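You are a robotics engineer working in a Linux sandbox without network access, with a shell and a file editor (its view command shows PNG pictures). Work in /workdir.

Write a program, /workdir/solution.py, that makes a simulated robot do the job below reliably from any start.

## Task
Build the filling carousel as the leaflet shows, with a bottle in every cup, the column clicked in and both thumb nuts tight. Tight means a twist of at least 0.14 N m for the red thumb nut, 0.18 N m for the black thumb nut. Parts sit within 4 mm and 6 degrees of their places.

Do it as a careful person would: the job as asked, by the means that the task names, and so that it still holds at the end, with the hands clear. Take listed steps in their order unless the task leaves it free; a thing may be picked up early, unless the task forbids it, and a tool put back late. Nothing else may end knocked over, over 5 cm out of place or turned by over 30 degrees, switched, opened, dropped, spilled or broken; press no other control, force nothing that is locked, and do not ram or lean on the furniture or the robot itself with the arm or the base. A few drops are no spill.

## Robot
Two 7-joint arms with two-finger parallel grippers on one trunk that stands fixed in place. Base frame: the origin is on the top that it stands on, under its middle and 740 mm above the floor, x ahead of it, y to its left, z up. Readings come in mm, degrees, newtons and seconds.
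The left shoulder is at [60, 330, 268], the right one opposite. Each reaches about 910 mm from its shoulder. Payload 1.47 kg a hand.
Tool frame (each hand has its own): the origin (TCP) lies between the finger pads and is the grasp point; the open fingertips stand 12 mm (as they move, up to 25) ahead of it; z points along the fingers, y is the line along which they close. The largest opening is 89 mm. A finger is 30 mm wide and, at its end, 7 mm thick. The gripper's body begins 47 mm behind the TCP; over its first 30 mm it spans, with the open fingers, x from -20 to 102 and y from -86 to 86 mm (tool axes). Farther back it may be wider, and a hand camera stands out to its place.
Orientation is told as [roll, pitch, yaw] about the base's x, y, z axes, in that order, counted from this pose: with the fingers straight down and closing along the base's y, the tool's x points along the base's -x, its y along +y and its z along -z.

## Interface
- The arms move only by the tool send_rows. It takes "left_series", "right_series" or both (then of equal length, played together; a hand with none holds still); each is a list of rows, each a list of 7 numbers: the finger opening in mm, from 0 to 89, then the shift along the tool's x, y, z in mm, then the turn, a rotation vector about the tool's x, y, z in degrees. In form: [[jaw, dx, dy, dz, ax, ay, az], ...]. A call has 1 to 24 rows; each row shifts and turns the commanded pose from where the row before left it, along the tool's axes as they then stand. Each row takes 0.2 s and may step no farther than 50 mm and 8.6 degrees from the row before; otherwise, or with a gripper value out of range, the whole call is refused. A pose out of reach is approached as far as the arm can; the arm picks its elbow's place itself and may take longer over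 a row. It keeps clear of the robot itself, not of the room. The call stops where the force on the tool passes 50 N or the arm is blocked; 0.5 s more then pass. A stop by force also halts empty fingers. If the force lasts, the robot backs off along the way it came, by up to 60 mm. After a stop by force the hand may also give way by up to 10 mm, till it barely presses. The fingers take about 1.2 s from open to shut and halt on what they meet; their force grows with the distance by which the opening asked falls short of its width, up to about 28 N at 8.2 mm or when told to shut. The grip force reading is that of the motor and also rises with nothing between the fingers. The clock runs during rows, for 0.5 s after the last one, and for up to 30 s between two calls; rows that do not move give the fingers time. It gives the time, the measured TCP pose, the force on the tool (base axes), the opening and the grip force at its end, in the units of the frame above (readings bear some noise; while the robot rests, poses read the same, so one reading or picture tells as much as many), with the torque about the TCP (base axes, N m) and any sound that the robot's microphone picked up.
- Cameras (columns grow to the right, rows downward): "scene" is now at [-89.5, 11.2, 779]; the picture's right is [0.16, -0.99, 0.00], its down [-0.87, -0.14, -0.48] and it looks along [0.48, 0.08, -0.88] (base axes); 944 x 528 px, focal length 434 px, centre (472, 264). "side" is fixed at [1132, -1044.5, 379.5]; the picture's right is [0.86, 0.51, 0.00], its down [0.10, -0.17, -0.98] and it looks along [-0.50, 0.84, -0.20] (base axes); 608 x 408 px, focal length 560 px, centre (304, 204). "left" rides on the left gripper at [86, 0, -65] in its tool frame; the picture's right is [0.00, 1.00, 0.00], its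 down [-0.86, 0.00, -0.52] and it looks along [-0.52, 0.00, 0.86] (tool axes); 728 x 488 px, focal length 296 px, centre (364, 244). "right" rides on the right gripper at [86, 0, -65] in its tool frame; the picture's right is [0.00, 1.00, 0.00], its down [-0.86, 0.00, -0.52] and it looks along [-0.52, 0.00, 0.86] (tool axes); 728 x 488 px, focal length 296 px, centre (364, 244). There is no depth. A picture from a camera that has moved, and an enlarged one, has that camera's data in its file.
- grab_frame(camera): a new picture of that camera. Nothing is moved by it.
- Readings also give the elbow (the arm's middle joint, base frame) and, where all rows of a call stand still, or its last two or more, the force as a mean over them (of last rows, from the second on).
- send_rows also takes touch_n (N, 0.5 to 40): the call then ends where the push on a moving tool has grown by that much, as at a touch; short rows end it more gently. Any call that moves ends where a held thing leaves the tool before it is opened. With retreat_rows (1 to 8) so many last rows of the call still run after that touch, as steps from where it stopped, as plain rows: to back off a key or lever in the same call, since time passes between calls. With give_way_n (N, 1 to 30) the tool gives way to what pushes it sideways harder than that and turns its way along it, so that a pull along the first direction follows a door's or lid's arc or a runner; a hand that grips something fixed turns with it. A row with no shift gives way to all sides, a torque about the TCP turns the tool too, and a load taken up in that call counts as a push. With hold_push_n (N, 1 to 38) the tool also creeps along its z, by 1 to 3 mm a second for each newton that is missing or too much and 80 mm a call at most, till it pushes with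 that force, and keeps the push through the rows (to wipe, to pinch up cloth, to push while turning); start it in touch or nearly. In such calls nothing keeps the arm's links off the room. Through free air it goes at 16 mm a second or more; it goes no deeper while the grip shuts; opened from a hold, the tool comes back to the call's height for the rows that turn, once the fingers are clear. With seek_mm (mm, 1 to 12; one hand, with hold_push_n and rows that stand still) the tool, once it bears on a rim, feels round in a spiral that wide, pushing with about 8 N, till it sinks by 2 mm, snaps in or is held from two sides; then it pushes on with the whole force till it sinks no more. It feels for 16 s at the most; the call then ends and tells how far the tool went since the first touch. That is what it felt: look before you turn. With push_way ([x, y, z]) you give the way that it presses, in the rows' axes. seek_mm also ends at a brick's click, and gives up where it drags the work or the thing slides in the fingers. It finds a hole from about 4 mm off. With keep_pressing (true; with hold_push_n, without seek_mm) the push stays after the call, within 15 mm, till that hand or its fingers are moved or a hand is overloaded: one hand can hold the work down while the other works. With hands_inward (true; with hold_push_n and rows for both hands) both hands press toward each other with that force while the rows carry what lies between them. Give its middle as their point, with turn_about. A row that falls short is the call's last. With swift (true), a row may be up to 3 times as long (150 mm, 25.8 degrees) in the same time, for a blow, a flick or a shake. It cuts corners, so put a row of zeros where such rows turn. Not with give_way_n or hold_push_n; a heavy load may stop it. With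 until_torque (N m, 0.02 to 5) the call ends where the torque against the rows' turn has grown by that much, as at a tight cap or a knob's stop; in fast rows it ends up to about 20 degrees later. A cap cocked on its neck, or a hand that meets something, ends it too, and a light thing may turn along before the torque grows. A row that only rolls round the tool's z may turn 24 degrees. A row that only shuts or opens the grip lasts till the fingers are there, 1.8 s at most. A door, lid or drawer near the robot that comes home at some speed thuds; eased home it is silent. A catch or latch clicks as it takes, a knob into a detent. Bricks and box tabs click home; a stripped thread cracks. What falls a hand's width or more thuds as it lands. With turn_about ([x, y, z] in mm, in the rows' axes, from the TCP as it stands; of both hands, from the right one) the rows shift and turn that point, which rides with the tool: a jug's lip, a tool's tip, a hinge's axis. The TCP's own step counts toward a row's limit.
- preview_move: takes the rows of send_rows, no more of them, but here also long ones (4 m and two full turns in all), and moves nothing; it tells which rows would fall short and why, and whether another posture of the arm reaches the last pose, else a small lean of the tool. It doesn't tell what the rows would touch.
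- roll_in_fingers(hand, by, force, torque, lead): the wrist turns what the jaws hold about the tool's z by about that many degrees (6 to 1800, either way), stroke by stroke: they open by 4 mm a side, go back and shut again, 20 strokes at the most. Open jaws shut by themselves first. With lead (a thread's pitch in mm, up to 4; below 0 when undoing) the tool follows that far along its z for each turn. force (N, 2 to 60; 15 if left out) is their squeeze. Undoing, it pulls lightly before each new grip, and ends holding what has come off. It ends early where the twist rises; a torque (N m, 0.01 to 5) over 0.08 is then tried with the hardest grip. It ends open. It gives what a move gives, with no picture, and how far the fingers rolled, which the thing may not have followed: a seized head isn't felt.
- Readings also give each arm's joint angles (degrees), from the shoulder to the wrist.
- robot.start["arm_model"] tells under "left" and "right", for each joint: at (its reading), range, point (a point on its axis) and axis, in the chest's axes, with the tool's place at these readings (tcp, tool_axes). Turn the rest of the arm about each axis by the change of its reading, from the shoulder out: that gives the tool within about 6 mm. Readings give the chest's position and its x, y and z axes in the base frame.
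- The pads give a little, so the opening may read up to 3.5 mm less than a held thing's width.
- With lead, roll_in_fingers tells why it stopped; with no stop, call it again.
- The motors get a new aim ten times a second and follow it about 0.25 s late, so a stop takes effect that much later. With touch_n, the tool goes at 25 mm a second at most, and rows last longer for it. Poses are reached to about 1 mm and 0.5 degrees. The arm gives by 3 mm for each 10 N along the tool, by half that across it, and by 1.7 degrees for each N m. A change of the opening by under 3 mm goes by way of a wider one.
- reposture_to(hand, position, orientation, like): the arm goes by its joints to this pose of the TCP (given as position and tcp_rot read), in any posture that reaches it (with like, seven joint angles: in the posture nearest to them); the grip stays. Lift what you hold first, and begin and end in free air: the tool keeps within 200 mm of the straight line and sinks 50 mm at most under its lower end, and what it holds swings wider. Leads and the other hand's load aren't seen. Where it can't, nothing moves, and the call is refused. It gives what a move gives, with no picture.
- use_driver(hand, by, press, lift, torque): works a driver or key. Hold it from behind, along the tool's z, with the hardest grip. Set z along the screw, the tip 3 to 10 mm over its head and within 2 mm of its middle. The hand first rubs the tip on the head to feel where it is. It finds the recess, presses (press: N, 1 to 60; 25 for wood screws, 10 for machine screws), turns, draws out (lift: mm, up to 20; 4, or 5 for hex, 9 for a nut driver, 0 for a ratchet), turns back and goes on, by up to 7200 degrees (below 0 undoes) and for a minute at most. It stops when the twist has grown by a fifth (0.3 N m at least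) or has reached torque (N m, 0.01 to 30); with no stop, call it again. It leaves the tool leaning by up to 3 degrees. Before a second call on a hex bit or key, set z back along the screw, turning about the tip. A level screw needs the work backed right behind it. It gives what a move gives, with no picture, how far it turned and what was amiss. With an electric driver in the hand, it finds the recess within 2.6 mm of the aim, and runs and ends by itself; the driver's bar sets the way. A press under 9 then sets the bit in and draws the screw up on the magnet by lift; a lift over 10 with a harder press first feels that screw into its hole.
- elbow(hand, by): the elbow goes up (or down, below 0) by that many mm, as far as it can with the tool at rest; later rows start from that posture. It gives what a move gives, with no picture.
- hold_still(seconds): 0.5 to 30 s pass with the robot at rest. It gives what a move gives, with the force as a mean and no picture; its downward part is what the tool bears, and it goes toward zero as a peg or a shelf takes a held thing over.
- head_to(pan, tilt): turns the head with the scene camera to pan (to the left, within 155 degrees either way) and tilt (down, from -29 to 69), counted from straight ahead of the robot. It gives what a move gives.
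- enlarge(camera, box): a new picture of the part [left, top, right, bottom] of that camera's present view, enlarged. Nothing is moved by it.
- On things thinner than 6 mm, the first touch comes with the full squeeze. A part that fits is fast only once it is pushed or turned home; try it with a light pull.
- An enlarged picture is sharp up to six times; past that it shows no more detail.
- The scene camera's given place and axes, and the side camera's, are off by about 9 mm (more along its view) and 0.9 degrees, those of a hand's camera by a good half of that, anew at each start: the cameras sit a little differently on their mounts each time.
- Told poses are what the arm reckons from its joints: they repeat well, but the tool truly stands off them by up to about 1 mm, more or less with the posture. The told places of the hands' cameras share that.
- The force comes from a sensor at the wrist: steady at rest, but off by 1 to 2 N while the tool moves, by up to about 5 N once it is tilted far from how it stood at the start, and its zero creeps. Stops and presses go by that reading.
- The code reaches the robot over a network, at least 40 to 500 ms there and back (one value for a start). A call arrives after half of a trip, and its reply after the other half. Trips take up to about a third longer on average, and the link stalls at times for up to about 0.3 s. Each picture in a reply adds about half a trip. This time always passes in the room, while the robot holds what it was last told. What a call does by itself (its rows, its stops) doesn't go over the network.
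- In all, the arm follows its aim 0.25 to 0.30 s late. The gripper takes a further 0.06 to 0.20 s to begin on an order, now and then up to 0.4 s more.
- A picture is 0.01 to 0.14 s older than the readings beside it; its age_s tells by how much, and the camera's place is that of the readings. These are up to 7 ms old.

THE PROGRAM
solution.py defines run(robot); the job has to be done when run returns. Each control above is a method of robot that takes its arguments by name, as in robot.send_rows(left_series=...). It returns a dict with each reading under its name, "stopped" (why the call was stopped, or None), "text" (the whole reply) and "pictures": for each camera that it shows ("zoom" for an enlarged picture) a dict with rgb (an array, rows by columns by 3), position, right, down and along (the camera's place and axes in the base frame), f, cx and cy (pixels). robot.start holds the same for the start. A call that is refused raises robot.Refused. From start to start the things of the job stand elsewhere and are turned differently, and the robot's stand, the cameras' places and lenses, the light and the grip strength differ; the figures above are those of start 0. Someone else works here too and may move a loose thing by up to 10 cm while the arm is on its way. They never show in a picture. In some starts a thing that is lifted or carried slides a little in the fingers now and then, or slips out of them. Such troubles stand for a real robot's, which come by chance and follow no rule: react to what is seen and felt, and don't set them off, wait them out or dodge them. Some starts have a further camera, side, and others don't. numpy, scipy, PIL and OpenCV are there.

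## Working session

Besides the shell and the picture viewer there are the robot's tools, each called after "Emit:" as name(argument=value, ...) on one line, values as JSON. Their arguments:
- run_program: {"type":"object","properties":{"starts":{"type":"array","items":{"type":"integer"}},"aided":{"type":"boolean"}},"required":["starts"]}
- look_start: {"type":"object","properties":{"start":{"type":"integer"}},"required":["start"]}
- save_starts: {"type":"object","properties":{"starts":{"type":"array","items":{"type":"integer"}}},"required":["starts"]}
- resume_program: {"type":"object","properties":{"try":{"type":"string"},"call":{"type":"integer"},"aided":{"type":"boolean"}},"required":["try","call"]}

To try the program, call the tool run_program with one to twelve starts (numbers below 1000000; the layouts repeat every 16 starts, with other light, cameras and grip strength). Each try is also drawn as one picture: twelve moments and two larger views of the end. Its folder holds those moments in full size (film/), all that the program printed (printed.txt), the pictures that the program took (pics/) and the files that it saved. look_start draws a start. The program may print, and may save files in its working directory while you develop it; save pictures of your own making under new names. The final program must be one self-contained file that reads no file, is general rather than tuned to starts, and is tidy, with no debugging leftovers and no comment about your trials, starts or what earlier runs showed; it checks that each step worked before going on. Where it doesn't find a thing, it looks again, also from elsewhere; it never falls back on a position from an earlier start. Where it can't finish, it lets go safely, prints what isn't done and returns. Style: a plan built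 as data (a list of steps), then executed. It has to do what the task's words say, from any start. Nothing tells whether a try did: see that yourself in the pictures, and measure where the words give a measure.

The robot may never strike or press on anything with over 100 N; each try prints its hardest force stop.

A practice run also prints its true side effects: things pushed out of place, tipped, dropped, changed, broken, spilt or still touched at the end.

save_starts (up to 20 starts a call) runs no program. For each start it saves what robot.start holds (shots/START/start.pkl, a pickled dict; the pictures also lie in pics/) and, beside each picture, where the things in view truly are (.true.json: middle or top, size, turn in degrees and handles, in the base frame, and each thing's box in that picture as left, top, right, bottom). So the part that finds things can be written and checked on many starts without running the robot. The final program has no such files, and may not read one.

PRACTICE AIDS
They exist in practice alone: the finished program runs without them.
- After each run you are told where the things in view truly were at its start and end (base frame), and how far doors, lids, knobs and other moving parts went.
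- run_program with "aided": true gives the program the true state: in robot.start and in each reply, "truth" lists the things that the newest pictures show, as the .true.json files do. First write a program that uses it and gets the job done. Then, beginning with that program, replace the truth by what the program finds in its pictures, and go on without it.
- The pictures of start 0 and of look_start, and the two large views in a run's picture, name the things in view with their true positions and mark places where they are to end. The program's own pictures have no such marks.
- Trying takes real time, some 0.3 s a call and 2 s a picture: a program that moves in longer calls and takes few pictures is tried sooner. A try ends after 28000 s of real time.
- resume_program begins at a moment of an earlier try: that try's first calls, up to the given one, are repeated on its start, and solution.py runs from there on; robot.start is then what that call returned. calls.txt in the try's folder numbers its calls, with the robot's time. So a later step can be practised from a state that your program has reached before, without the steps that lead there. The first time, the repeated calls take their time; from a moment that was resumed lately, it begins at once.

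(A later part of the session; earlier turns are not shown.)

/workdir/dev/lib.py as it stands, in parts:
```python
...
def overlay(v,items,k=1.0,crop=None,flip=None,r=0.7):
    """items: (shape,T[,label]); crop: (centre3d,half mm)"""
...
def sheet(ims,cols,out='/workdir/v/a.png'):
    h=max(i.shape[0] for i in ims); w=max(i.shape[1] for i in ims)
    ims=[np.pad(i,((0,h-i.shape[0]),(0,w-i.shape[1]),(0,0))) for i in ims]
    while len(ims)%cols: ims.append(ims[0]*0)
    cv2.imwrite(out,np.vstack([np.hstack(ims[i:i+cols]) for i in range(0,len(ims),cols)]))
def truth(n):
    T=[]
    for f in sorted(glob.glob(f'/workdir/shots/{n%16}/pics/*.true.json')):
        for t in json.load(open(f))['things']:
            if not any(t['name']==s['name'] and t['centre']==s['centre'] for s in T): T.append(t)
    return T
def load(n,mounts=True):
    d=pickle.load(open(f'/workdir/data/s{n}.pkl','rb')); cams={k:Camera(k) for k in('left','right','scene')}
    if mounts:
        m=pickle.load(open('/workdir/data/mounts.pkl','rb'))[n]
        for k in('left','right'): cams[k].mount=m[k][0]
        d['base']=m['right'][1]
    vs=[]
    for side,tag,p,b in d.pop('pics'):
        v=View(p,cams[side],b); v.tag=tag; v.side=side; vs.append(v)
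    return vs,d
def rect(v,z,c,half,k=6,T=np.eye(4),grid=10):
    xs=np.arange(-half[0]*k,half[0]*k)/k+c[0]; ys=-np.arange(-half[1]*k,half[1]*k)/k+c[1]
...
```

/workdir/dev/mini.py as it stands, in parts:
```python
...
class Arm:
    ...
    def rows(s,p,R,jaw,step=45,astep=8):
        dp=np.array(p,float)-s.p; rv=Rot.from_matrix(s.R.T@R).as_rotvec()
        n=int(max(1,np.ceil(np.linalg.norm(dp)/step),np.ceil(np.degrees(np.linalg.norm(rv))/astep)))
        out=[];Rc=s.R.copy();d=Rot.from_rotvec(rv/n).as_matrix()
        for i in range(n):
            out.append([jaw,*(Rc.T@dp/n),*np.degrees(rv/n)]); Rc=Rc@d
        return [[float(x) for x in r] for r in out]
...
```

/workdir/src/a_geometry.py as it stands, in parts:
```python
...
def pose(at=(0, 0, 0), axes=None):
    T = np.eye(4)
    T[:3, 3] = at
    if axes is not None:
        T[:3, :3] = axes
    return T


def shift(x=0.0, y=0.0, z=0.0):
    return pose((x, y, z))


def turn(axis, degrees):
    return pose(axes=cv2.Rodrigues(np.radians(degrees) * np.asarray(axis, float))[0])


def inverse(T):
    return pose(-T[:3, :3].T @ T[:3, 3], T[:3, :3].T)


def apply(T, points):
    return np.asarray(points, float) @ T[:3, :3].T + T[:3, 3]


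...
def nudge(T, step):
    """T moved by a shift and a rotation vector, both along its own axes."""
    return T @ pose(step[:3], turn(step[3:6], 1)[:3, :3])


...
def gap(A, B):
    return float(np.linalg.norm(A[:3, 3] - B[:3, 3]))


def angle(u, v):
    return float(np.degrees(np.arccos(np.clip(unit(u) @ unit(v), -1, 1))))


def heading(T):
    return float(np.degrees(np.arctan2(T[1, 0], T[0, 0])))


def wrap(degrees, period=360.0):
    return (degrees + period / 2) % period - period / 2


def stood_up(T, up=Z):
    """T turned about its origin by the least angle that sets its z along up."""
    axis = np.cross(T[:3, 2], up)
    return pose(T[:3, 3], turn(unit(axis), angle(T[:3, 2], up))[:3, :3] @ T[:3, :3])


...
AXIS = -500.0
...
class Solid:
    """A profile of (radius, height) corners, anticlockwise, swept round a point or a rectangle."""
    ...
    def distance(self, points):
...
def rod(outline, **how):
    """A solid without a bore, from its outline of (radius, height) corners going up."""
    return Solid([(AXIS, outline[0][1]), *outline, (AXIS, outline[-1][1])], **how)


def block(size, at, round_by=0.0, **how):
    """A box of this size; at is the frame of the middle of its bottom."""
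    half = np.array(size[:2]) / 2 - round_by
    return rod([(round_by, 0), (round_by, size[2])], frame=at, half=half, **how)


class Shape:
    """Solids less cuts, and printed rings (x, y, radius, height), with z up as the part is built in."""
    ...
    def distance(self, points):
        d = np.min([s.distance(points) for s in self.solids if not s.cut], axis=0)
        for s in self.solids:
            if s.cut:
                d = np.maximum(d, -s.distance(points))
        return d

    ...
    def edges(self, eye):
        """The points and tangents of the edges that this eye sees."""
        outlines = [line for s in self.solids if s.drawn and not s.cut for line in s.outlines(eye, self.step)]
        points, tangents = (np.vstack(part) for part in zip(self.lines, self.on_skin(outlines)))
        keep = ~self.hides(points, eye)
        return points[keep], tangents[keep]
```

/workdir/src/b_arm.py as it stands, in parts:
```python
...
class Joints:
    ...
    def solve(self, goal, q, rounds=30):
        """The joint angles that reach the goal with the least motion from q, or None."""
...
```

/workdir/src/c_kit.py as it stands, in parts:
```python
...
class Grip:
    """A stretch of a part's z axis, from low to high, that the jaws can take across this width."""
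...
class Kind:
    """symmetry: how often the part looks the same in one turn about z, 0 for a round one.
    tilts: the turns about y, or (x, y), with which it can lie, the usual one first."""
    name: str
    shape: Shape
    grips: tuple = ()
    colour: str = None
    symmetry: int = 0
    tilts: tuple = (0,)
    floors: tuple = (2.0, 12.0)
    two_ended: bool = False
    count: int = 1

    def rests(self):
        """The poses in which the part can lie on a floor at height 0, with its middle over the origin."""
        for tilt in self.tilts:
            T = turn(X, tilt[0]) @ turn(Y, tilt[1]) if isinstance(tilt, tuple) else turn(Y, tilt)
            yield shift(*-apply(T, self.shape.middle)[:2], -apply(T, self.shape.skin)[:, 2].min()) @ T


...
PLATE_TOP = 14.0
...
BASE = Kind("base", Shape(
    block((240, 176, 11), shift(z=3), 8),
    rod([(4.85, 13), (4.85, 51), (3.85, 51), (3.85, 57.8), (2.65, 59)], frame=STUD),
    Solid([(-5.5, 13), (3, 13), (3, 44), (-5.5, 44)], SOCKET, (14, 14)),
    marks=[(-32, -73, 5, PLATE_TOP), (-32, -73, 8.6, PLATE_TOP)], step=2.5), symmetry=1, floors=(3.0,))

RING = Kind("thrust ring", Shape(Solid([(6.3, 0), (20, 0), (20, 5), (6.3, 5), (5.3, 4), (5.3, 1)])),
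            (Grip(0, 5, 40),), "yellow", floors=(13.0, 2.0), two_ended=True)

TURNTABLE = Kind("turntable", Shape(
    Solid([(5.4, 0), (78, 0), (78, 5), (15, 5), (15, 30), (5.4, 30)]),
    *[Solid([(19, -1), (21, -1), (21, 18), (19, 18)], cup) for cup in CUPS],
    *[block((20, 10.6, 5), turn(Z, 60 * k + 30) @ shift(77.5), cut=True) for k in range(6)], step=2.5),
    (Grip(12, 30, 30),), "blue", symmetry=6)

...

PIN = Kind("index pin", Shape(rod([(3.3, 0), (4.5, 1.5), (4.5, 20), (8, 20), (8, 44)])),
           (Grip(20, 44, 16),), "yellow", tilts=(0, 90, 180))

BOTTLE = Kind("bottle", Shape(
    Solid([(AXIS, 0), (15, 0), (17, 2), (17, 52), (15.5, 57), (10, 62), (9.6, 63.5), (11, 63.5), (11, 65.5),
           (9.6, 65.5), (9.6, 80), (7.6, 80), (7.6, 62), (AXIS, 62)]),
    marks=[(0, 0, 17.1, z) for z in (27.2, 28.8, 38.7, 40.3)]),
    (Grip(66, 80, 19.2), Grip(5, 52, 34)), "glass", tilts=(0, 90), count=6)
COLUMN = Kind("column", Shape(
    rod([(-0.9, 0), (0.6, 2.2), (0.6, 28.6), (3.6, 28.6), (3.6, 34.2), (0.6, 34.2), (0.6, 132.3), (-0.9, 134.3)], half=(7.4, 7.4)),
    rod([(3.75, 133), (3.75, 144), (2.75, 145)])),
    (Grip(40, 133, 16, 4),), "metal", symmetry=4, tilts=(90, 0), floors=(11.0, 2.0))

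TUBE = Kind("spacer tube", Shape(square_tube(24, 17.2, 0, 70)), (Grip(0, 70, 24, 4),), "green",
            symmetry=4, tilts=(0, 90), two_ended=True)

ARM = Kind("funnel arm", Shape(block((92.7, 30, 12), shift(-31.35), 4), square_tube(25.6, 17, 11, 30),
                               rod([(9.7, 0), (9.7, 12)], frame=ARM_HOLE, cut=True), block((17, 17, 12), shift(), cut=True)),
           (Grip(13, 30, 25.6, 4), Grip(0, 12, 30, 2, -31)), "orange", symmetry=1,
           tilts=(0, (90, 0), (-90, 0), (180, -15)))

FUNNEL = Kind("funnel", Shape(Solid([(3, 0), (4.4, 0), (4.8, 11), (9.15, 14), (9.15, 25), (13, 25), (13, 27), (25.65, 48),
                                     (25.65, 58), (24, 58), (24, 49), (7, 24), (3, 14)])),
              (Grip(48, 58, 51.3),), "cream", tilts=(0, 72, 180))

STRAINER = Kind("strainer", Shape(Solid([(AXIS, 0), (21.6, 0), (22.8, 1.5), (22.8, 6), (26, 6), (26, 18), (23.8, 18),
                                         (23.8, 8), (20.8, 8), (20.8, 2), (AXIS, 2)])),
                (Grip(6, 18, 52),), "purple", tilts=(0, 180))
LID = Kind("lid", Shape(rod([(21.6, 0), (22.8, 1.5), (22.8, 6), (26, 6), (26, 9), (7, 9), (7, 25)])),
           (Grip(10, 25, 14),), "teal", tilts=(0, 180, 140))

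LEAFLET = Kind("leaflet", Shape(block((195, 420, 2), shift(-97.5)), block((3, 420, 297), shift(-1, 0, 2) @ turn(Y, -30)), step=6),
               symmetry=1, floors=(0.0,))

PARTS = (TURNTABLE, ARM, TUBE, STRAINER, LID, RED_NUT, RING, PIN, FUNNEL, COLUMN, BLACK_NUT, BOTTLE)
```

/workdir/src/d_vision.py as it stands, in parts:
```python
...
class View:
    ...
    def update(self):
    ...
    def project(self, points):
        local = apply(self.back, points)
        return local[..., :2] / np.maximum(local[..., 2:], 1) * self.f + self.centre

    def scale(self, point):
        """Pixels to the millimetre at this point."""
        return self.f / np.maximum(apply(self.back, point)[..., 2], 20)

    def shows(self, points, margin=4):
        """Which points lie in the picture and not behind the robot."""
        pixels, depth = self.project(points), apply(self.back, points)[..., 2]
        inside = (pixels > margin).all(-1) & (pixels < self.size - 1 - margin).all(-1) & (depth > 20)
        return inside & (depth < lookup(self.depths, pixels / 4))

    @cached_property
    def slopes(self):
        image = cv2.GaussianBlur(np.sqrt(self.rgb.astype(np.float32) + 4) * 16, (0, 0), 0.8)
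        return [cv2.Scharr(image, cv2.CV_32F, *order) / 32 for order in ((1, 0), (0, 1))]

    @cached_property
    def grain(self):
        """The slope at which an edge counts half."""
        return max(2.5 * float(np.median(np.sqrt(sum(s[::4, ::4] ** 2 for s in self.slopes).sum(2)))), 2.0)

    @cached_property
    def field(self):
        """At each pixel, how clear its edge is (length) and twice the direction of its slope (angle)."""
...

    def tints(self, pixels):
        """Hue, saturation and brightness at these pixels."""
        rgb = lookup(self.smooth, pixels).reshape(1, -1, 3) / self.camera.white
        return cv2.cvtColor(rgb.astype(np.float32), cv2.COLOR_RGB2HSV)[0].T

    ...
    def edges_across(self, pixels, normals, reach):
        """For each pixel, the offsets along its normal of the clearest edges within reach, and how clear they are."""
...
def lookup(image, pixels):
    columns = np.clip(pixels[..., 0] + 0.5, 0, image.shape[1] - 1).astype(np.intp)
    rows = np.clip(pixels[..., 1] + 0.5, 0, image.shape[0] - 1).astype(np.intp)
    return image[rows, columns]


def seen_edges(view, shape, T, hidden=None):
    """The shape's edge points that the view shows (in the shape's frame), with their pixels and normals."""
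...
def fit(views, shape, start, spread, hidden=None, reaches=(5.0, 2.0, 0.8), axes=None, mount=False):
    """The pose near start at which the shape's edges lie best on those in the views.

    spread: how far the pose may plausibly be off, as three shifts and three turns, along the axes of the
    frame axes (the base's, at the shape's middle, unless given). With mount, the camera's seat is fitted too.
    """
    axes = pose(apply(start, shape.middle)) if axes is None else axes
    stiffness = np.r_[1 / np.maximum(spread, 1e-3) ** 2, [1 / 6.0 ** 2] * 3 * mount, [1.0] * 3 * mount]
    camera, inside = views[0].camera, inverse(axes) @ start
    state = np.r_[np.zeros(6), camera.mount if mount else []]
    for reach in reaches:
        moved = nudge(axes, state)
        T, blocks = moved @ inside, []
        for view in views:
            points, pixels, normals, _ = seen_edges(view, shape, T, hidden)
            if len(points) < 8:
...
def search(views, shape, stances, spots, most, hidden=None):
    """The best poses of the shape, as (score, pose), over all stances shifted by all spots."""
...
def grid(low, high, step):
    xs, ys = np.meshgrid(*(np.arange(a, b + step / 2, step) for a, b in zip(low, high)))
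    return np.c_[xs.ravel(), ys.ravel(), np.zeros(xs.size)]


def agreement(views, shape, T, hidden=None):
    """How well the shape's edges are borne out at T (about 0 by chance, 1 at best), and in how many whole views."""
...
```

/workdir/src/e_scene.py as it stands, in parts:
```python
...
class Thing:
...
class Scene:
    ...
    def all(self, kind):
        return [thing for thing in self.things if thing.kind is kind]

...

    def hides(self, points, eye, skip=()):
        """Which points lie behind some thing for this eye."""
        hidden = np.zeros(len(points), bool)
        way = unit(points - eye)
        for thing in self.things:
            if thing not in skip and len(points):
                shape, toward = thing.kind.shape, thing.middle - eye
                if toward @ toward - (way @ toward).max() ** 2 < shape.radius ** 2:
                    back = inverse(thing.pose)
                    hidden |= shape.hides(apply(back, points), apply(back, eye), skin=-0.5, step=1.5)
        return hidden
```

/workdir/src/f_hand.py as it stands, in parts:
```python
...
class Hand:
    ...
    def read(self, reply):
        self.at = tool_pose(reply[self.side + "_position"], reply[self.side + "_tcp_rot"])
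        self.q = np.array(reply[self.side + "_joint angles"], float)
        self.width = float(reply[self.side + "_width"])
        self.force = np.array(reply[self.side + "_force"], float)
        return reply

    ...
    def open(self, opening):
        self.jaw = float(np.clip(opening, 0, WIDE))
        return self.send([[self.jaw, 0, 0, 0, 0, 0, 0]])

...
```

View /workdir/v/a.png

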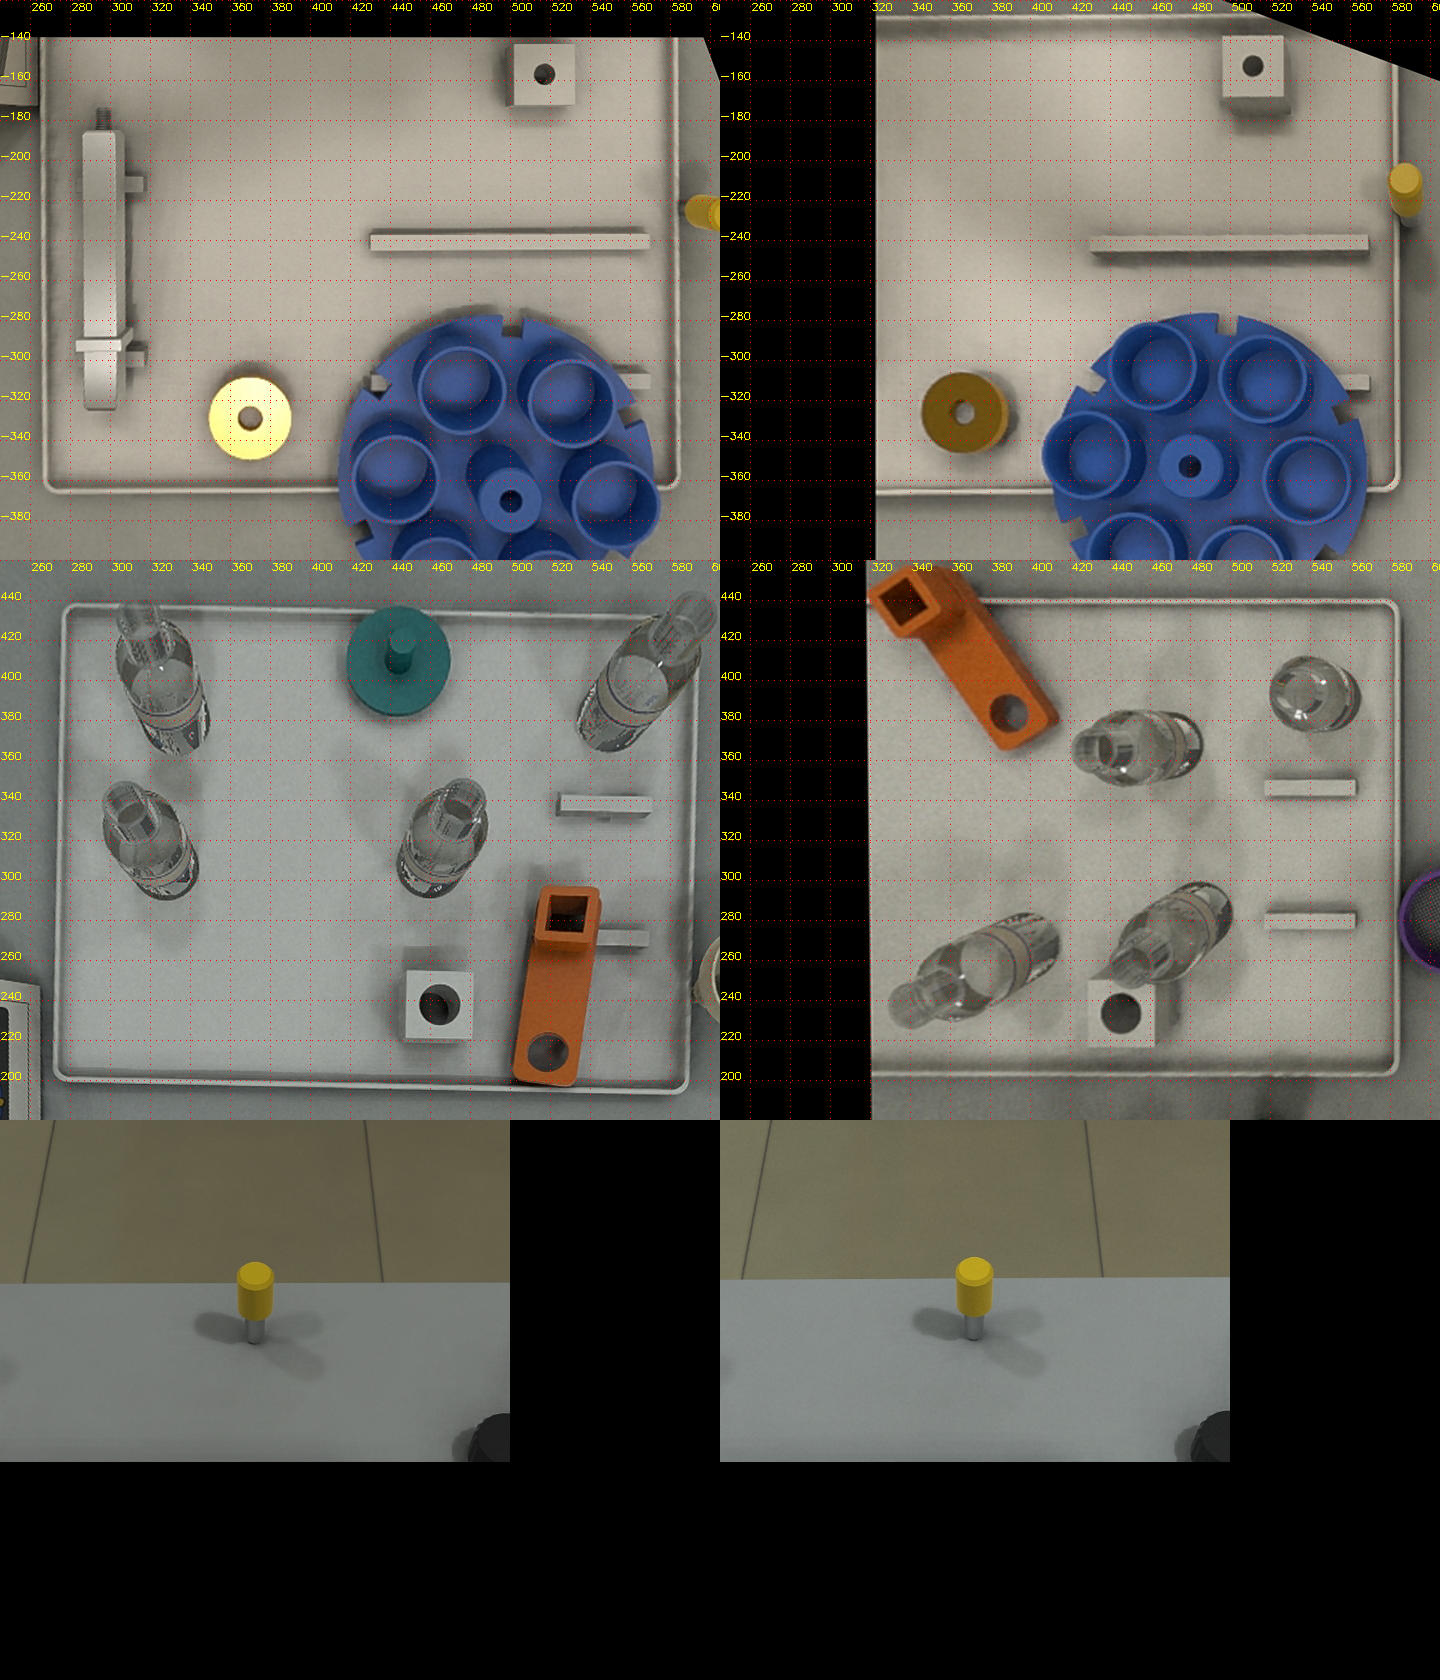

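```bash
cd /workdir && cat >> dev/lib.py <<'E'
def pfit(views,make,par,T,free,dof=(1,1,0,0,0,1),ranges=(3,1.5,0.8,0.6)):
    from scipy.spatial import cKDTree
    par=dict(par); dof=np.flatnonzero(dof)
    for rng in ranges:
      for it in range(2):
        S=make(par); Sd={n:make({**par,n:par[n]+0.3}) for n in free}; rows=[];res=[];ws=[]
        for v in views:
            eye=apply(inverse(T),v.eye); P,u,n,_=seen_edges(v,S,T)
            if len(P)<8: continue
            px=float(v.scale(apply(T,S.middle))); off,cl=v.edges_across(u,n,max(1.5,rng*px)); sc=cl*np.exp(-(off/max(1.5,rng*px))**2); k=sc.argmax(1); i=np.arange(len(k)); off=off[i,k]; ok=cl[i,k]>0.3; J=[]
            Pa,Ta=S.edges(eye); Tn=Ta[cKDTree(Pa).query(P)[1]]
            for d in dof: J.append(((v.project(apply(nudge(T,np.eye(6)[d]*0.01),P))-u)*n).sum(1)/0.01)
            for nm in free:
                P2,T2=Sd[nm].edges(eye); _,i=cKDTree(np.c_[P2,T2*3]).query(np.c_[P,Tn*3]); d=P2[i]-P; d-=T2[i]*(d*T2[i]).sum(1)[:,None]
                d[np.linalg.norm(d,axis=1)>0.55]=0
                J.append(((v.project(apply(T,P+d))-u)*n).sum(1)/0.3)
            rows.append(np.array(J).T[ok]/px); res.append(off[ok]/px)
        J=np.vstack(rows); r=np.concatenate(res); x=np.zeros(J.shape[1])
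        for k in range(6):
            w=1/(1+((r-J@x)/(rng*0.35))**2)**2; x=np.linalg.solve(J.T@(J*w[:,None])+0.05*np.eye(len(x)),J.T@(w*r))
        st=np.zeros(6); st[dof]=x[:len(dof)]; T=nudge(T,st)
        for i,nm in enumerate(free): par[nm]+=x[len(dof)+i]
    print({k:round(float(par[k]),1) for k in free},'T',np.round(T[:3,3],1),round(heading(T),2),'med',round(float(np.median(abs(r))),2))
    return par,T
E
cat > dev/v3.py <<'E'
exec(open('/workdir/dev/lib.py').read())
def tray(p): return Solid([(AXIS,0),(8,0),(8,p['h']),(p['w'],p['h']),(p['w'],4),(AXIS,4)],half=(p['a']-8,p['b']-8))
def right(p): return Shape(tray(p),block((p['s'],p['s'],p['bh']-3),shift(p['bx'],p['by'],3)),*[block((p['l'],8,9),shift(p['rx'],p[k],3)) for k in('r1','r2')],*[block((p['cl'],8,p['ch']-3),shift(-125,p[k],3)) for k in('c1','c2')],step=3)
def left(p): return Shape(tray(p),block((p['s'],p['s'],p['bh']-3),shift(p['bx'],p['by'],3)),*[block((p['l'],8,9),shift(p['rx'],p[k],3)) for k in('r1','r2')],step=3)
ims=[]
for n in (9,6):
  vs,d=load(n)
  V=[v for v in vs if v.side=='right' and v.tag in('zoom','base')]
  p=dict(h=12,w=5,a=160,b=120,s=30,bh=22,bx=90,by=92,l=140,rx=75,r1=5,r2=-65,cl=34,ch=14,c1=35,c2=-52)
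  p,T=pfit(V,right,p,shift(425,-247),list(p),ranges=(4,2,1))
  if n==9: ims+=[overlay(v,[(right(p),T)]) for v in V[1:3]]
  V=[v for v in vs if v.side=='left' and v.tag in('zoom','base')]
  p=dict(h=12,w=5,a=160,b=120,s=32,bh=30,bx=30,by=-80,l=46,rx=115,r1=-42,r2=25)
  p,T=pfit(V,left,p,shift(425,321) if n==9 else shift(433,317)@turn(Z,-1.5),list(p),ranges=(5,3,2,1))
  if n==9: ims+=[overlay(v,[(left(p),T)]) for v in V[1:3]]
  V=[v for v in vs if v.tag in('survey','base','zoom')]
  lf=lambda p:Shape(block((p['d'],p['w'],2),shift(-p['d']/2)),block((3,p['w'],p['l']),shift(p['o'],0,2)@turn(Y,-30)),step=6)
  p=dict(d=195,w=420,l=297,o=-1); T=fit(V,LEAFLET.shape,d['leaflet'],(15,15,0,0,0,3),reaches=(12,6,3))
  p,T=pfit(V,lf,p,T,['d','w','l'],dof=(1,1,0,0,1,1),ranges=(5,3,2)); print(angle(T[:3,2],Z))
vs,d=load(0); V=[v for v in vs if v.tag=='pin']+[v for v in vs if v.side=='right' and v.tag=='base']
pin=lambda p:Shape(rod([(p['r']-1,0),(p['r'],1.5),(p['r'],p['z']),(8,p['z']),(8,44-p['c']),(8-p['c'],44)]),step=1)
p=dict(r=4.5,z=20,c=1.5); p,T=pfit(V[1:],pin,p,shift(600,-5),list(p),dof=(1,1,0,0,0,0),ranges=(2,1,.6))
ims+=[overlay(V[1],[(pin(p),T)],crop=((600,-5,22),30,400)),overlay(vs[14],[(LEAFLET.shape,d['leaflet'])])[:400]]
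sheet(ims,2)
E
OMP_NUM_THREADS=1 python3 dev/v3.py
```

```text
{'h': 11.5, 'w': 5.5, 'a': 159.9, 'b': 119.9, 's': 29.7, 'bh': 19.8, 'bx': 91.4, 'by': 87.9, 'l': 140.3, 'rx': 75.0, 'r1': 4.9, 'r2': -65.4, 'cl': 34.2, 'ch': 14.2, 'c1': 35.4, 'c2': -51.5} T [ 425.  -246.2    0. ] 0.39 med 0.4
{'h': 11.7, 'w': 5.4, 'a': 159.4, 'b': 119.5, 's': 31.8, 'bh': 32.1, 'bx': 29.8, 'by': -79.7, 'l': 45.2, 'rx': 114.6, 'r1': -41.9, 'r2': 25.0} T [424.6 321.7   0. ] -0.09 med 0.26
{'d': 188.2, 'w': 420.0, 'l': 297.0} T [259.5  37.3   1.2] -0.11 med 0.53
1.147439590224055
{'h': 11.0, 'w': 4.9, 'a': 160.2, 'b': 120.1, 's': 29.7, 'bh': 19.7, 'bx': 89.8, 'by': 88.3, 'l': 137.8, 'rx': 74.0, 'r1': 5.3, 'r2': -64.5, 'cl': 34.3, 'ch': 13.9, 'c1': 35.3, 'c2': -51.7} T [ 425.5 -246.8    0. ] -0.15 med 0.37
{'h': 11.7, 'w': 5.5, 'a': 159.8, 'b': 119.8, 's': 31.8, 'bh': 31.9, 'bx': 30.0, 'by': -80.1, 'l': 45.4, 'rx': 114.9, 'r1': -42.0, 'r2': 24.9} T [432.4 315.9   0. ] -1.26 med 0.37
{'d': 190.7, 'w': 419.4, 'l': 297.0} T [261.1  37.9   1.5] 0.05 med 0.51
0.7007134942860531
{'r': 4.3, 'z': 22.7, 'c': 1.7} T [599.6  -6.3   0. ] 0.0 med 0.26
```

View /workdir/v/a.png

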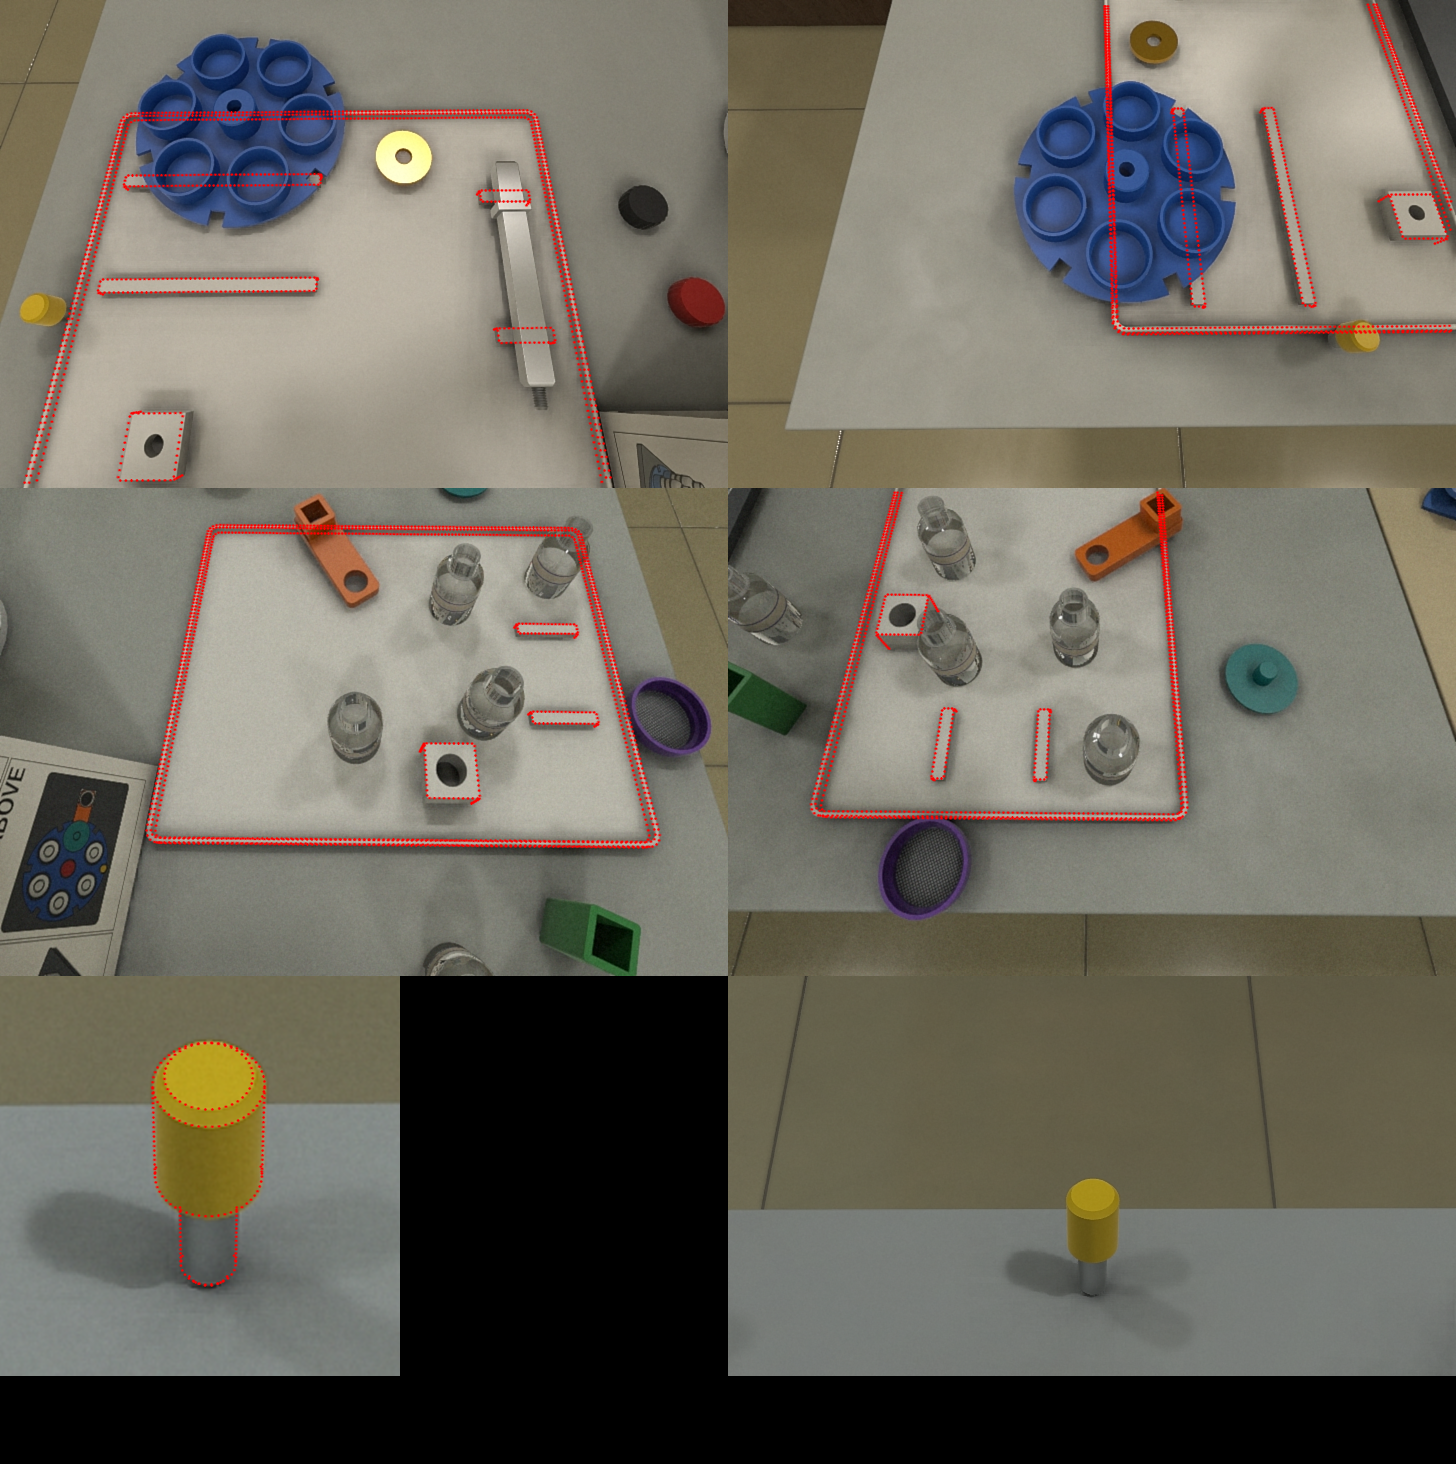

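```bash
cd /workdir && python3 - <<'E'
p='src/c_kit.py'; s=open(p).read()
s=s.replace("(4.5, 1.5), (4.5, 20), (8, 20), (8, 44)])),\n           (Grip(20, 44, 16),)","(4.5, 1.5), (4.5, 22.5), (8, 22.5), (8, 42.3), (6.3, 44)])),\n           (Grip(23, 43, 16),)")
s=s.replace("    floors: tuple = (2.0, 12.0)\n","    props: tuple = ()\n")
s=s.replace('''    tilts: the turns about y, or (x, y), with which it can lie, the usual one first."""''','''    tilts: the turns about y, or (x, y), with which it can lie, the usual one first.
    props: the heights of the rails and posts on which it may lie."""''')
s=s.replace(", symmetry=1, floors=(3.0,))",", symmetry=1)").replace("floors=(13.0, 2.0)","props=(13,)").replace('"blue", symmetry=6)','"blue", symmetry=6, props=(12,))')
s=s.replace("floors=(11.0, 2.0))","props=(11,))").replace("(180, -15)))","(180, -15)), props=(8, 12))").replace("symmetry=1, floors=(0.0,))","symmetry=1)")
s=s.replace("block((195, 420, 2), shift(-97.5))","block((190, 420, 2), shift(-95))")
s=s.replace('''PARTS = (''','''
def tray(*fittings):
    """A tray with blocks (length, width, top, x, y) on its floor."""
    pan = Solid([(AXIS, 0), (8, 0), (8, 11.6), (5.4, 11.6), (5.4, 4), (AXIS, 4)], half=(152, 112))
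    return Kind("tray", Shape(pan, *[block((a, b, top - 3), shift(x, y, 3)) for a, b, top, x, y in fittings], step=4), symmetry=1)


TRAYS = (tray((32, 32, 32, 30, -80), (45, 8, 12, 115, -42), (45, 8, 12, 115, 25)),
         tray((30, 30, 20, 90, 88), (140, 8, 12, 75, 5), (140, 8, 12, 75, -65), (34, 8, 14, -125, 35), (34, 8, 14, -125, -52),
              (20, 20, 13, -55, -80)))

PARTS = (''')
open(p,'w').write(s)
p='src/e_scene.py'; s=open(p).read()
s=s.replace('''    def hides(self''','''    def floor(self, spots):
        """The spots raised to the top of the tray or the base plate that lies there."""
        spots = spots * (1, 1, 0)
        for thing in self.things:
            for height in {BASE: (PLATE_TOP,), TRAYS[0]: (4,), TRAYS[1]: (4,)}.get(thing.kind, ()):
                on = thing.kind.shape.distance(apply(inverse(thing.pose), spots * (1, 1, 0) + (height - 1.5) * Z)) < 0
                spots[on, 2] = np.maximum(spots[on, 2], height)
        return spots

    def hider(self, *skip):
        return lambda points, eye: self.hides(points, eye, skip)

    def hides(self''')
open(p,'w').write(s)
E
cat > src/g_find.py <<'E'


# ---------------------------------------------------------------- finding things

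TABLE = np.array([(70, -620), (660, 620)])
# hue and its leeway in degrees, least and most saturation, most brightness as a share of the table's
COLOURS = {"red": (0, 12, 0.4, 1, 9), "orange": (22, 12, 0.4, 1, 9), "yellow": (48, 16, 0.3, 1, 9),
           "green": (130, 35, 0.25, 1, 9), "teal": (180, 20, 0.25, 1, 9), "blue": (220, 15, 0.35, 1, 9),
           "purple": (270, 25, 0.25, 1, 9), "cream": (45, 25, 0.08, 0.55, 9), "black": (0, 180, 0, 0.45, 0.5),
           "metal": (0, 180, 0, 0.3, 9), "glass": (0, 180, 0, 0.3, 9)}
SURE, LIKELY = 0.6, 0.35


def calibrate(views):
    """Finds the base in views from several sides and, by it, how their camera sits; gives its pose, or None."""
    camera, shape = views[0].camera, BASE.shape
    spots = grid((280, -250), (620, 250), 5)
    camera.white = np.median(np.vstack([lookup(view.smooth, view.project(spots[view.shows(spots)])) for view in views]), axis=0)
    for view in views:
        for _, T in search([view], shape, [turn(Z, yaw) for yaw in range(0, 180, 4)], spots, 1):
            T = fit(views, shape, T, (20, 20, 0, 0, 0, 5), reaches=(16, 10, 6, 3), mount=True)
            T = max((T, T @ turn(Z, 180)), key=lambda T: agreement(views, shape, T)[0])
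            T = fit(views, shape, T, (20, 20, 0, 0, 0, 5), reaches=(4, 2, 1, 1), mount=True)
            if agreement(views, shape, T)[0] > SURE:
                return T
            camera.mount = np.zeros(6)
            for each in views:
                each.update()
    return None


def find_fixture(views, kind, low, high, hidden=None):
    """The pose of a large thing that stands on the table, about square to the robot, within these bounds."""
    found = search(views, kind.shape, [turn(Z, yaw) for yaw in np.arange(-12, 12.1, 1.5)], grid(low, high, 4), 3)
    poses = [fit(views, kind.shape, T, (15, 15, 0, 0, 0, 3), hidden, reaches=(8, 4, 2)) for _, T in found]
    return max(poses, key=lambda T: agreement(views, kind.shape, T, hidden)[0], default=None)


def tinted(view, kind, points):
    """Which of the points the view shows in the kind's colour."""
    hue, leeway, least, most, brightest = COLOURS[kind.colour]
    hues, saturations, values = view.tints(view.project(points))
    return (np.abs(wrap(hues - hue)) <= leeway) & (saturations >= least) & (saturations <= most) & (values < brightest)


def colour_share(views, kind, T, hidden=None):
    """The share of the part's place in the views that has its colour."""
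    points, right, count = apply(T, kind.shape.skin[::3]), 0, 0
    for view in views:
        seen = points[view.shows(points)]
        seen = seen[~hidden(seen, view.eye)] if hidden else seen
        if len(seen):
            right, count = right + tinted(view, kind, seen).sum(), count + len(seen)
    return right / max(count, 1)


def likeness(views, kind, T, hidden=None):
    """How much the views look like the part at this pose, and in how many whole views that place shows."""
    score, seen = agreement(views, kind.shape, T, hidden)
    return score * min(1.0, colour_share(views, kind, T, hidden) / (0.3 if kind is PIN else 0.5)), seen


def promising(views, kind, spots):
    """Which spots have the kind's colour, or for colourless kinds edges, close by in the views that show them."""
    reach = min(0.45 * kind.shape.radius, 25) if kind.colour not in ("glass", "metal") else 9
    round_about = np.vstack([np.zeros(3), *[apply(turn(Z, a), reach * X) for a in range(0, 360, 60)]])
    votes, shown = np.zeros(len(spots)), np.zeros(len(spots))
    for view in views:
        seen = np.flatnonzero(view.shows(spots, margin=10))
        if len(seen):
            points = (spots[seen, None] + round_about).reshape(-1, 3)
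            if kind.colour in ("glass", "metal"):
                hits = lookup(view.busy, view.project(points)) > 0.22
            else:
                hits = tinted(view, kind, points)
            votes[seen] += hits.reshape(len(seen), -1).sum(1) >= 2
            shown[seen] += 1
    return votes > 0.45 * shown


def settle(views, kind, T, hidden=None, spread=(6, 6, 6, 8, 8, 8), reaches=(5, 3, 1.5, 0.8)):
    """The part's pose fitted to the views; a part that all but stands straight is taken to do so."""
    spread = np.array(spread, float)
    T = fit(views, kind.shape, T, spread, hidden, reaches)
    up = Z * np.sign(T[2, 2])
    if angle(T[:3, 2], up) < np.clip(110 / kind.shape.radius, 1.5, 5):
        middle = shift(*kind.shape.middle)
        T = fit(views, kind.shape, stood_up(T @ middle, up) @ inverse(middle), spread * (1, 1, 1, 0, 0, 1), hidden, reaches[-2:])
    return T


def overlaps(scene, kind, T, skip=()):
    """Whether a part at this pose would share room with a known thing, or hang in the air."""
    skin = apply(T, kind.shape.skin)
    room = scene.room(np.c_[skin, np.zeros(len(skin))], skip)
    twin = any(np.linalg.norm(other.middle - apply(T, kind.shape.middle)) < 14 for other in scene.things
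               if other not in skip and other.kind in PARTS)
    return twin or (room < -2).mean() > 0.1 or room.min() > 5


def detect(scene, views, kind, spots, count, skip=()):
    """Adds up to count parts of this kind that the views show at the spots to the scene, and gives them."""
    hidden, found = scene.hider(*skip), []
    for rest in kind.rests():
        lying = abs(rest[2, 2]) < 0.99
        period = 360 if lying else 360 / kind.symmetry if kind.symmetry else 1
        stances = [turn(Z, yaw) @ rest for yaw in np.arange(0, period, np.clip(260 / kind.shape.radius, 4, 15))]
        for floor in [scene.floor(spots), *[spots + prop * Z for prop in kind.props]]:
            middles = floor + apply(rest, kind.shape.middle)
            floor = floor[promising(views, kind, middles) & (scene.room(np.c_[middles, np.zeros(len(middles))], skip) > 2)]
            for rough, T in search(views, kind.shape, stances, floor, count + 3) if len(floor) else ():
                if rough > 0.1 and not any(gap(T, U) < 5 and score > SURE for score, U in found):
                    near = [view for view in views if view.shows(apply(T, kind.shape.skin[::5])).any()]
                    T = settle(near, kind, T, hidden)
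                    if not overlaps(scene, kind, T, skip):
                        found.append((likeness(near, kind, T, hidden)[0], T))
        sure = [T for score, T in found if score > SURE]
        if sum(all(gap(T, U) > 20 for U in sure[:k]) for k, T in enumerate(sure)) >= count:
            break
    things = []
    for score, T in sorted(found, key=lambda pair: -pair[0]):
        if len(things) < count and score > LIKELY and not overlaps(scene, kind, T, skip):
            things.append(Thing(kind, T))
            scene.things.append(things[-1])
            things[-1].score = score
    rest = [s for s, T in found if all(np.linalg.norm(apply(T, kind.shape.middle) - t.middle) > 15 for t in things)]
    kind.runner = max(rest, default=0)
    return things
E
python3 - <<'E'
p='/workdir/src/d_vision.py'; s=open(p).read()
s=s.replace('''    def tints(self''','''    @cached_property
    def busy(self):
        return cv2.GaussianBlur(np.abs(self.field), (0, 0), 3)

    def tints(self''')
s=s.replace("[1 / 6.0 ** 2] * 3 * mount, [1.0] * 3 * mount]","[1 / 4 ** 2, 1 / 4 ** 2, 1 / 9 ** 2, 3, 3, 3] * mount]")
open(p,'w').write(s)
p='/workdir/dev/lib.py'; s=open(p).read()
s=s.replace("    return vs,d\n","""    spots = grid((280, -250), (620, 250), 5)
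    for k in('left','right'): cams[k].white=np.median(np.vstack([lookup(v.smooth, v.project(spots[v.shows(spots)])) for v in vs if v.side==k and v.tag=='base']),axis=0)
    return vs,d
""")
open(p,'w').write(s)
E
cat > dev/v4.py <<'E'
exec(open('/workdir/dev/lib.py').read())
NAMES={'thrust ring':RING,'turntable':TURNTABLE,'index pin':PIN,'ruled bottle':BOTTLE,'spacer tube':TUBE,'funnel arm':ARM,'collar funnel':FUNNEL,'strainer':STRAINER,'dust lid':LID,'square column':COLUMN}
for n in map(int,sys.argv[1:]):
    vs,d=load(n); V=[v for v in vs if v.tag in('survey','zoom','base')]; t0=time.time()
    scene=Scene(); scene.things.append(Thing(BASE,d['base']))
    scene.things.append(Thing(LEAFLET,fit(V,LEAFLET.shape,d['leaflet'],(15,15,0,0,0,3),reaches=(12,6,3))))
    for k,s in zip(TRAYS,(1,-1)):
        W=[v for v in V if v.tag=='survey' and v.eye[1]*s>0]
        scene.things.append(Thing(k,find_fixture(W,k,(370,-450 if s<0 else 130),(500,-130 if s<0 else 450),scene.hider())))
    out=[f'{n}: trays {[round(float(agreement(V,t.kind.shape,t.pose)[0]),2) for t in scene.things[1:]]} {time.time()-t0:.0f}s']
    spots=grid(*TABLE,3); tr=truth(n)
    for k in PARTS:
        t0=time.time(); got=detect(scene,V,k,spots,k.count); o=[]
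        for t in got:
            c=[np.array(x['centre']) for x in tr if NAMES.get(x['name']) is k]
            e=min((np.linalg.norm(t.middle-x) for x in c),default=-1)
            o.append(f"{t.score:.2f}"+(f"/e{e:.0f}" if e>2.5 else '')+(f"/t{angle(t.pose[:3,2],Z):.0f}" if angle(t.pose[:3,2],Z)>1 else '')+(f"@{t.middle.round().astype(int).tolist()}" if e<0 or e>5 else ''))
        out.append(f"{k.name[:4]} {' '.join(o)}{' MISSING' if len(got)<k.count else ''} (r{k.runner:.2f}{',%.0fs'%(time.time()-t0) if time.time()-t0>3 else ''})")
    print(' | '.join(out),flush=True)
    pickle.dump([(t.kind.name if t.kind not in TRAYS else TRAYS.index(t.kind),t.pose) for t in scene.things],open(f'/workdir/data/scene{n}.pkl','wb'))
E
export OMP_NUM_THREADS=1; (timeout 560 python3 dev/v4.py 0 2 > /tmp/o1 2>&1 &  timeout 560 python3 dev/v4.py 1 10 > /tmp/o2 2>&1; wait); cat /tmp/o1 /tmp/o2
```

```text
0: trays [0.76, 0.77, 0.71] 6s | turn 0.83 (r0.31,29s) | funn 0.76 (r0.46,12s) | spac 0.84 (r0.25) | stra 0.84 (r0.00) | lid 0.84/t4 (r0.00) | red  0.82@[130, -207, 8] (r0.00) | thru 0.86 (r0.36) | inde 0.83 (r0.21) | funn 0.72/e3/t3 (r0.21) | colu 0.63/t90 (r0.40,196s) | blac 0.81@[533, -111, 8] (r0.36) | bott 0.66 0.66 0.64 0.63/e3 0.61 0.58/e3 (r0.28,77s)
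1: trays [0.7, 0.74, 0.68] 6s | turn 0.80 (r0.30,28s) | funn 0.76 (r0.33,13s) | spac 0.80 (r0.18) | stra 0.78 (r0.00) | lid 0.79 (r0.00) | red  0.88@[198, -334, 8] (r0.00) | thru 0.91 (r0.26) | inde 0.68 (r0.31) | funn 0.71 (r0.35) | colu 0.62/t91 (r0.39,181s) | blac 0.74@[542, -175, 9] (r0.00) | bott 0.65 0.64 0.61 0.61 0.57 MISSING (r0.26,70s)
```

```bash
cd /workdir && export OMP_NUM_THREADS=1 && sed 's/for k in PARTS:/for k in (TURNTABLE,ARM,BOTTLE):/; s/^    pickle.dump.*//' dev/v4.py > /tmp/v4p.py && timeout 500 python3 -m cProfile -s tottime /tmp/v4p.py 1 | cut -c1-150 | head -32
```

```text
1: trays [0.7, 0.74, 0.68] 7s | turn 0.80 (r0.30,33s) | funn 0.76 (r0.33,16s) | bott 0.65 0.64 0.61 0.61 0.57 MISSING (r0.26,80s)
         15350573 function calls (15335812 primitive calls) in 136.866 seconds

   Ordered by: internal time

   ncalls  tottime  percall  cumtime  percall filename:lineno(function)
   116159   47.226    0.000   84.160    0.001 d_vision.py:189(sweep)
    66364   28.680    0.000   38.464    0.001 a_geometry.py:123(distance)
   130745   18.476    0.000   18.476    0.000 {remap}
   884195   11.432    0.000   11.580    0.000 a_geometry.py:35(apply)
   566073    4.156    0.000    4.156    0.000 {method 'reduce' of 'numpy.ufunc' objects}
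     9299    3.451    0.000   43.101    0.005 a_geometry.py:228(hides)
   116159    2.860    0.000    2.935    0.000 shape_base.py:380(stack)
   244029    2.467    0.000    3.919    0.000 d_vision.py:38(project)
        9    1.641    0.182   86.188    9.576 d_vision.py:205(search)
    11215    1.216    0.000    2.861    0.000 a_geometry.py:163(outlines)
   527760    1.106    0.000    1.106    0.000 {method 'astype' of 'numpy.ndarray' objects}
   157332    0.930    0.000    0.930    0.000 _methods.py:98(_clip)
   258693    0.754    0.000    1.603    0.000 _linalg.py:2623(norm)
    85493    0.724    0.000    0.994    0.000 _index_tricks_impl.py:344(__getitem__)
   248917    0.722    0.000    2.196    0.000 a_geometry.py:39(unit)
     7119    0.611    0.000    0.763    0.000 d_vision.py:100(lookup)
    19448    0.553    0.000    1.347    0.000 d_vision.py:87(<genexpr>)
     2431    0.549    0.000    3.009    0.001 d_vision.py:81(edges_across)
   125027    0.448    0.000    0.932    0.000 a_geometry.py:31(inverse)
        7    0.438    0.063    3.635    0.519 g_find.py:63(promising)
       54    0.372    0.007   37.019    0.686 d_vision.py:134(fit)
   117502    0.344    0.000    1.258    0.000 _methods.py:117(_mean)
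    11723    0.297    0.000   39.269    0.003 a_geometry.py:214(distance)
   234209    0.268    0.000    0.268    0.000 {built-in method builtins.round}
   129315    0.237    0.000    0.326    0.000 _twodim_base_impl.py:176(eye)
      605    0.220    0.000    0.220    0.000 a_geometry.py:70(wrap)
```

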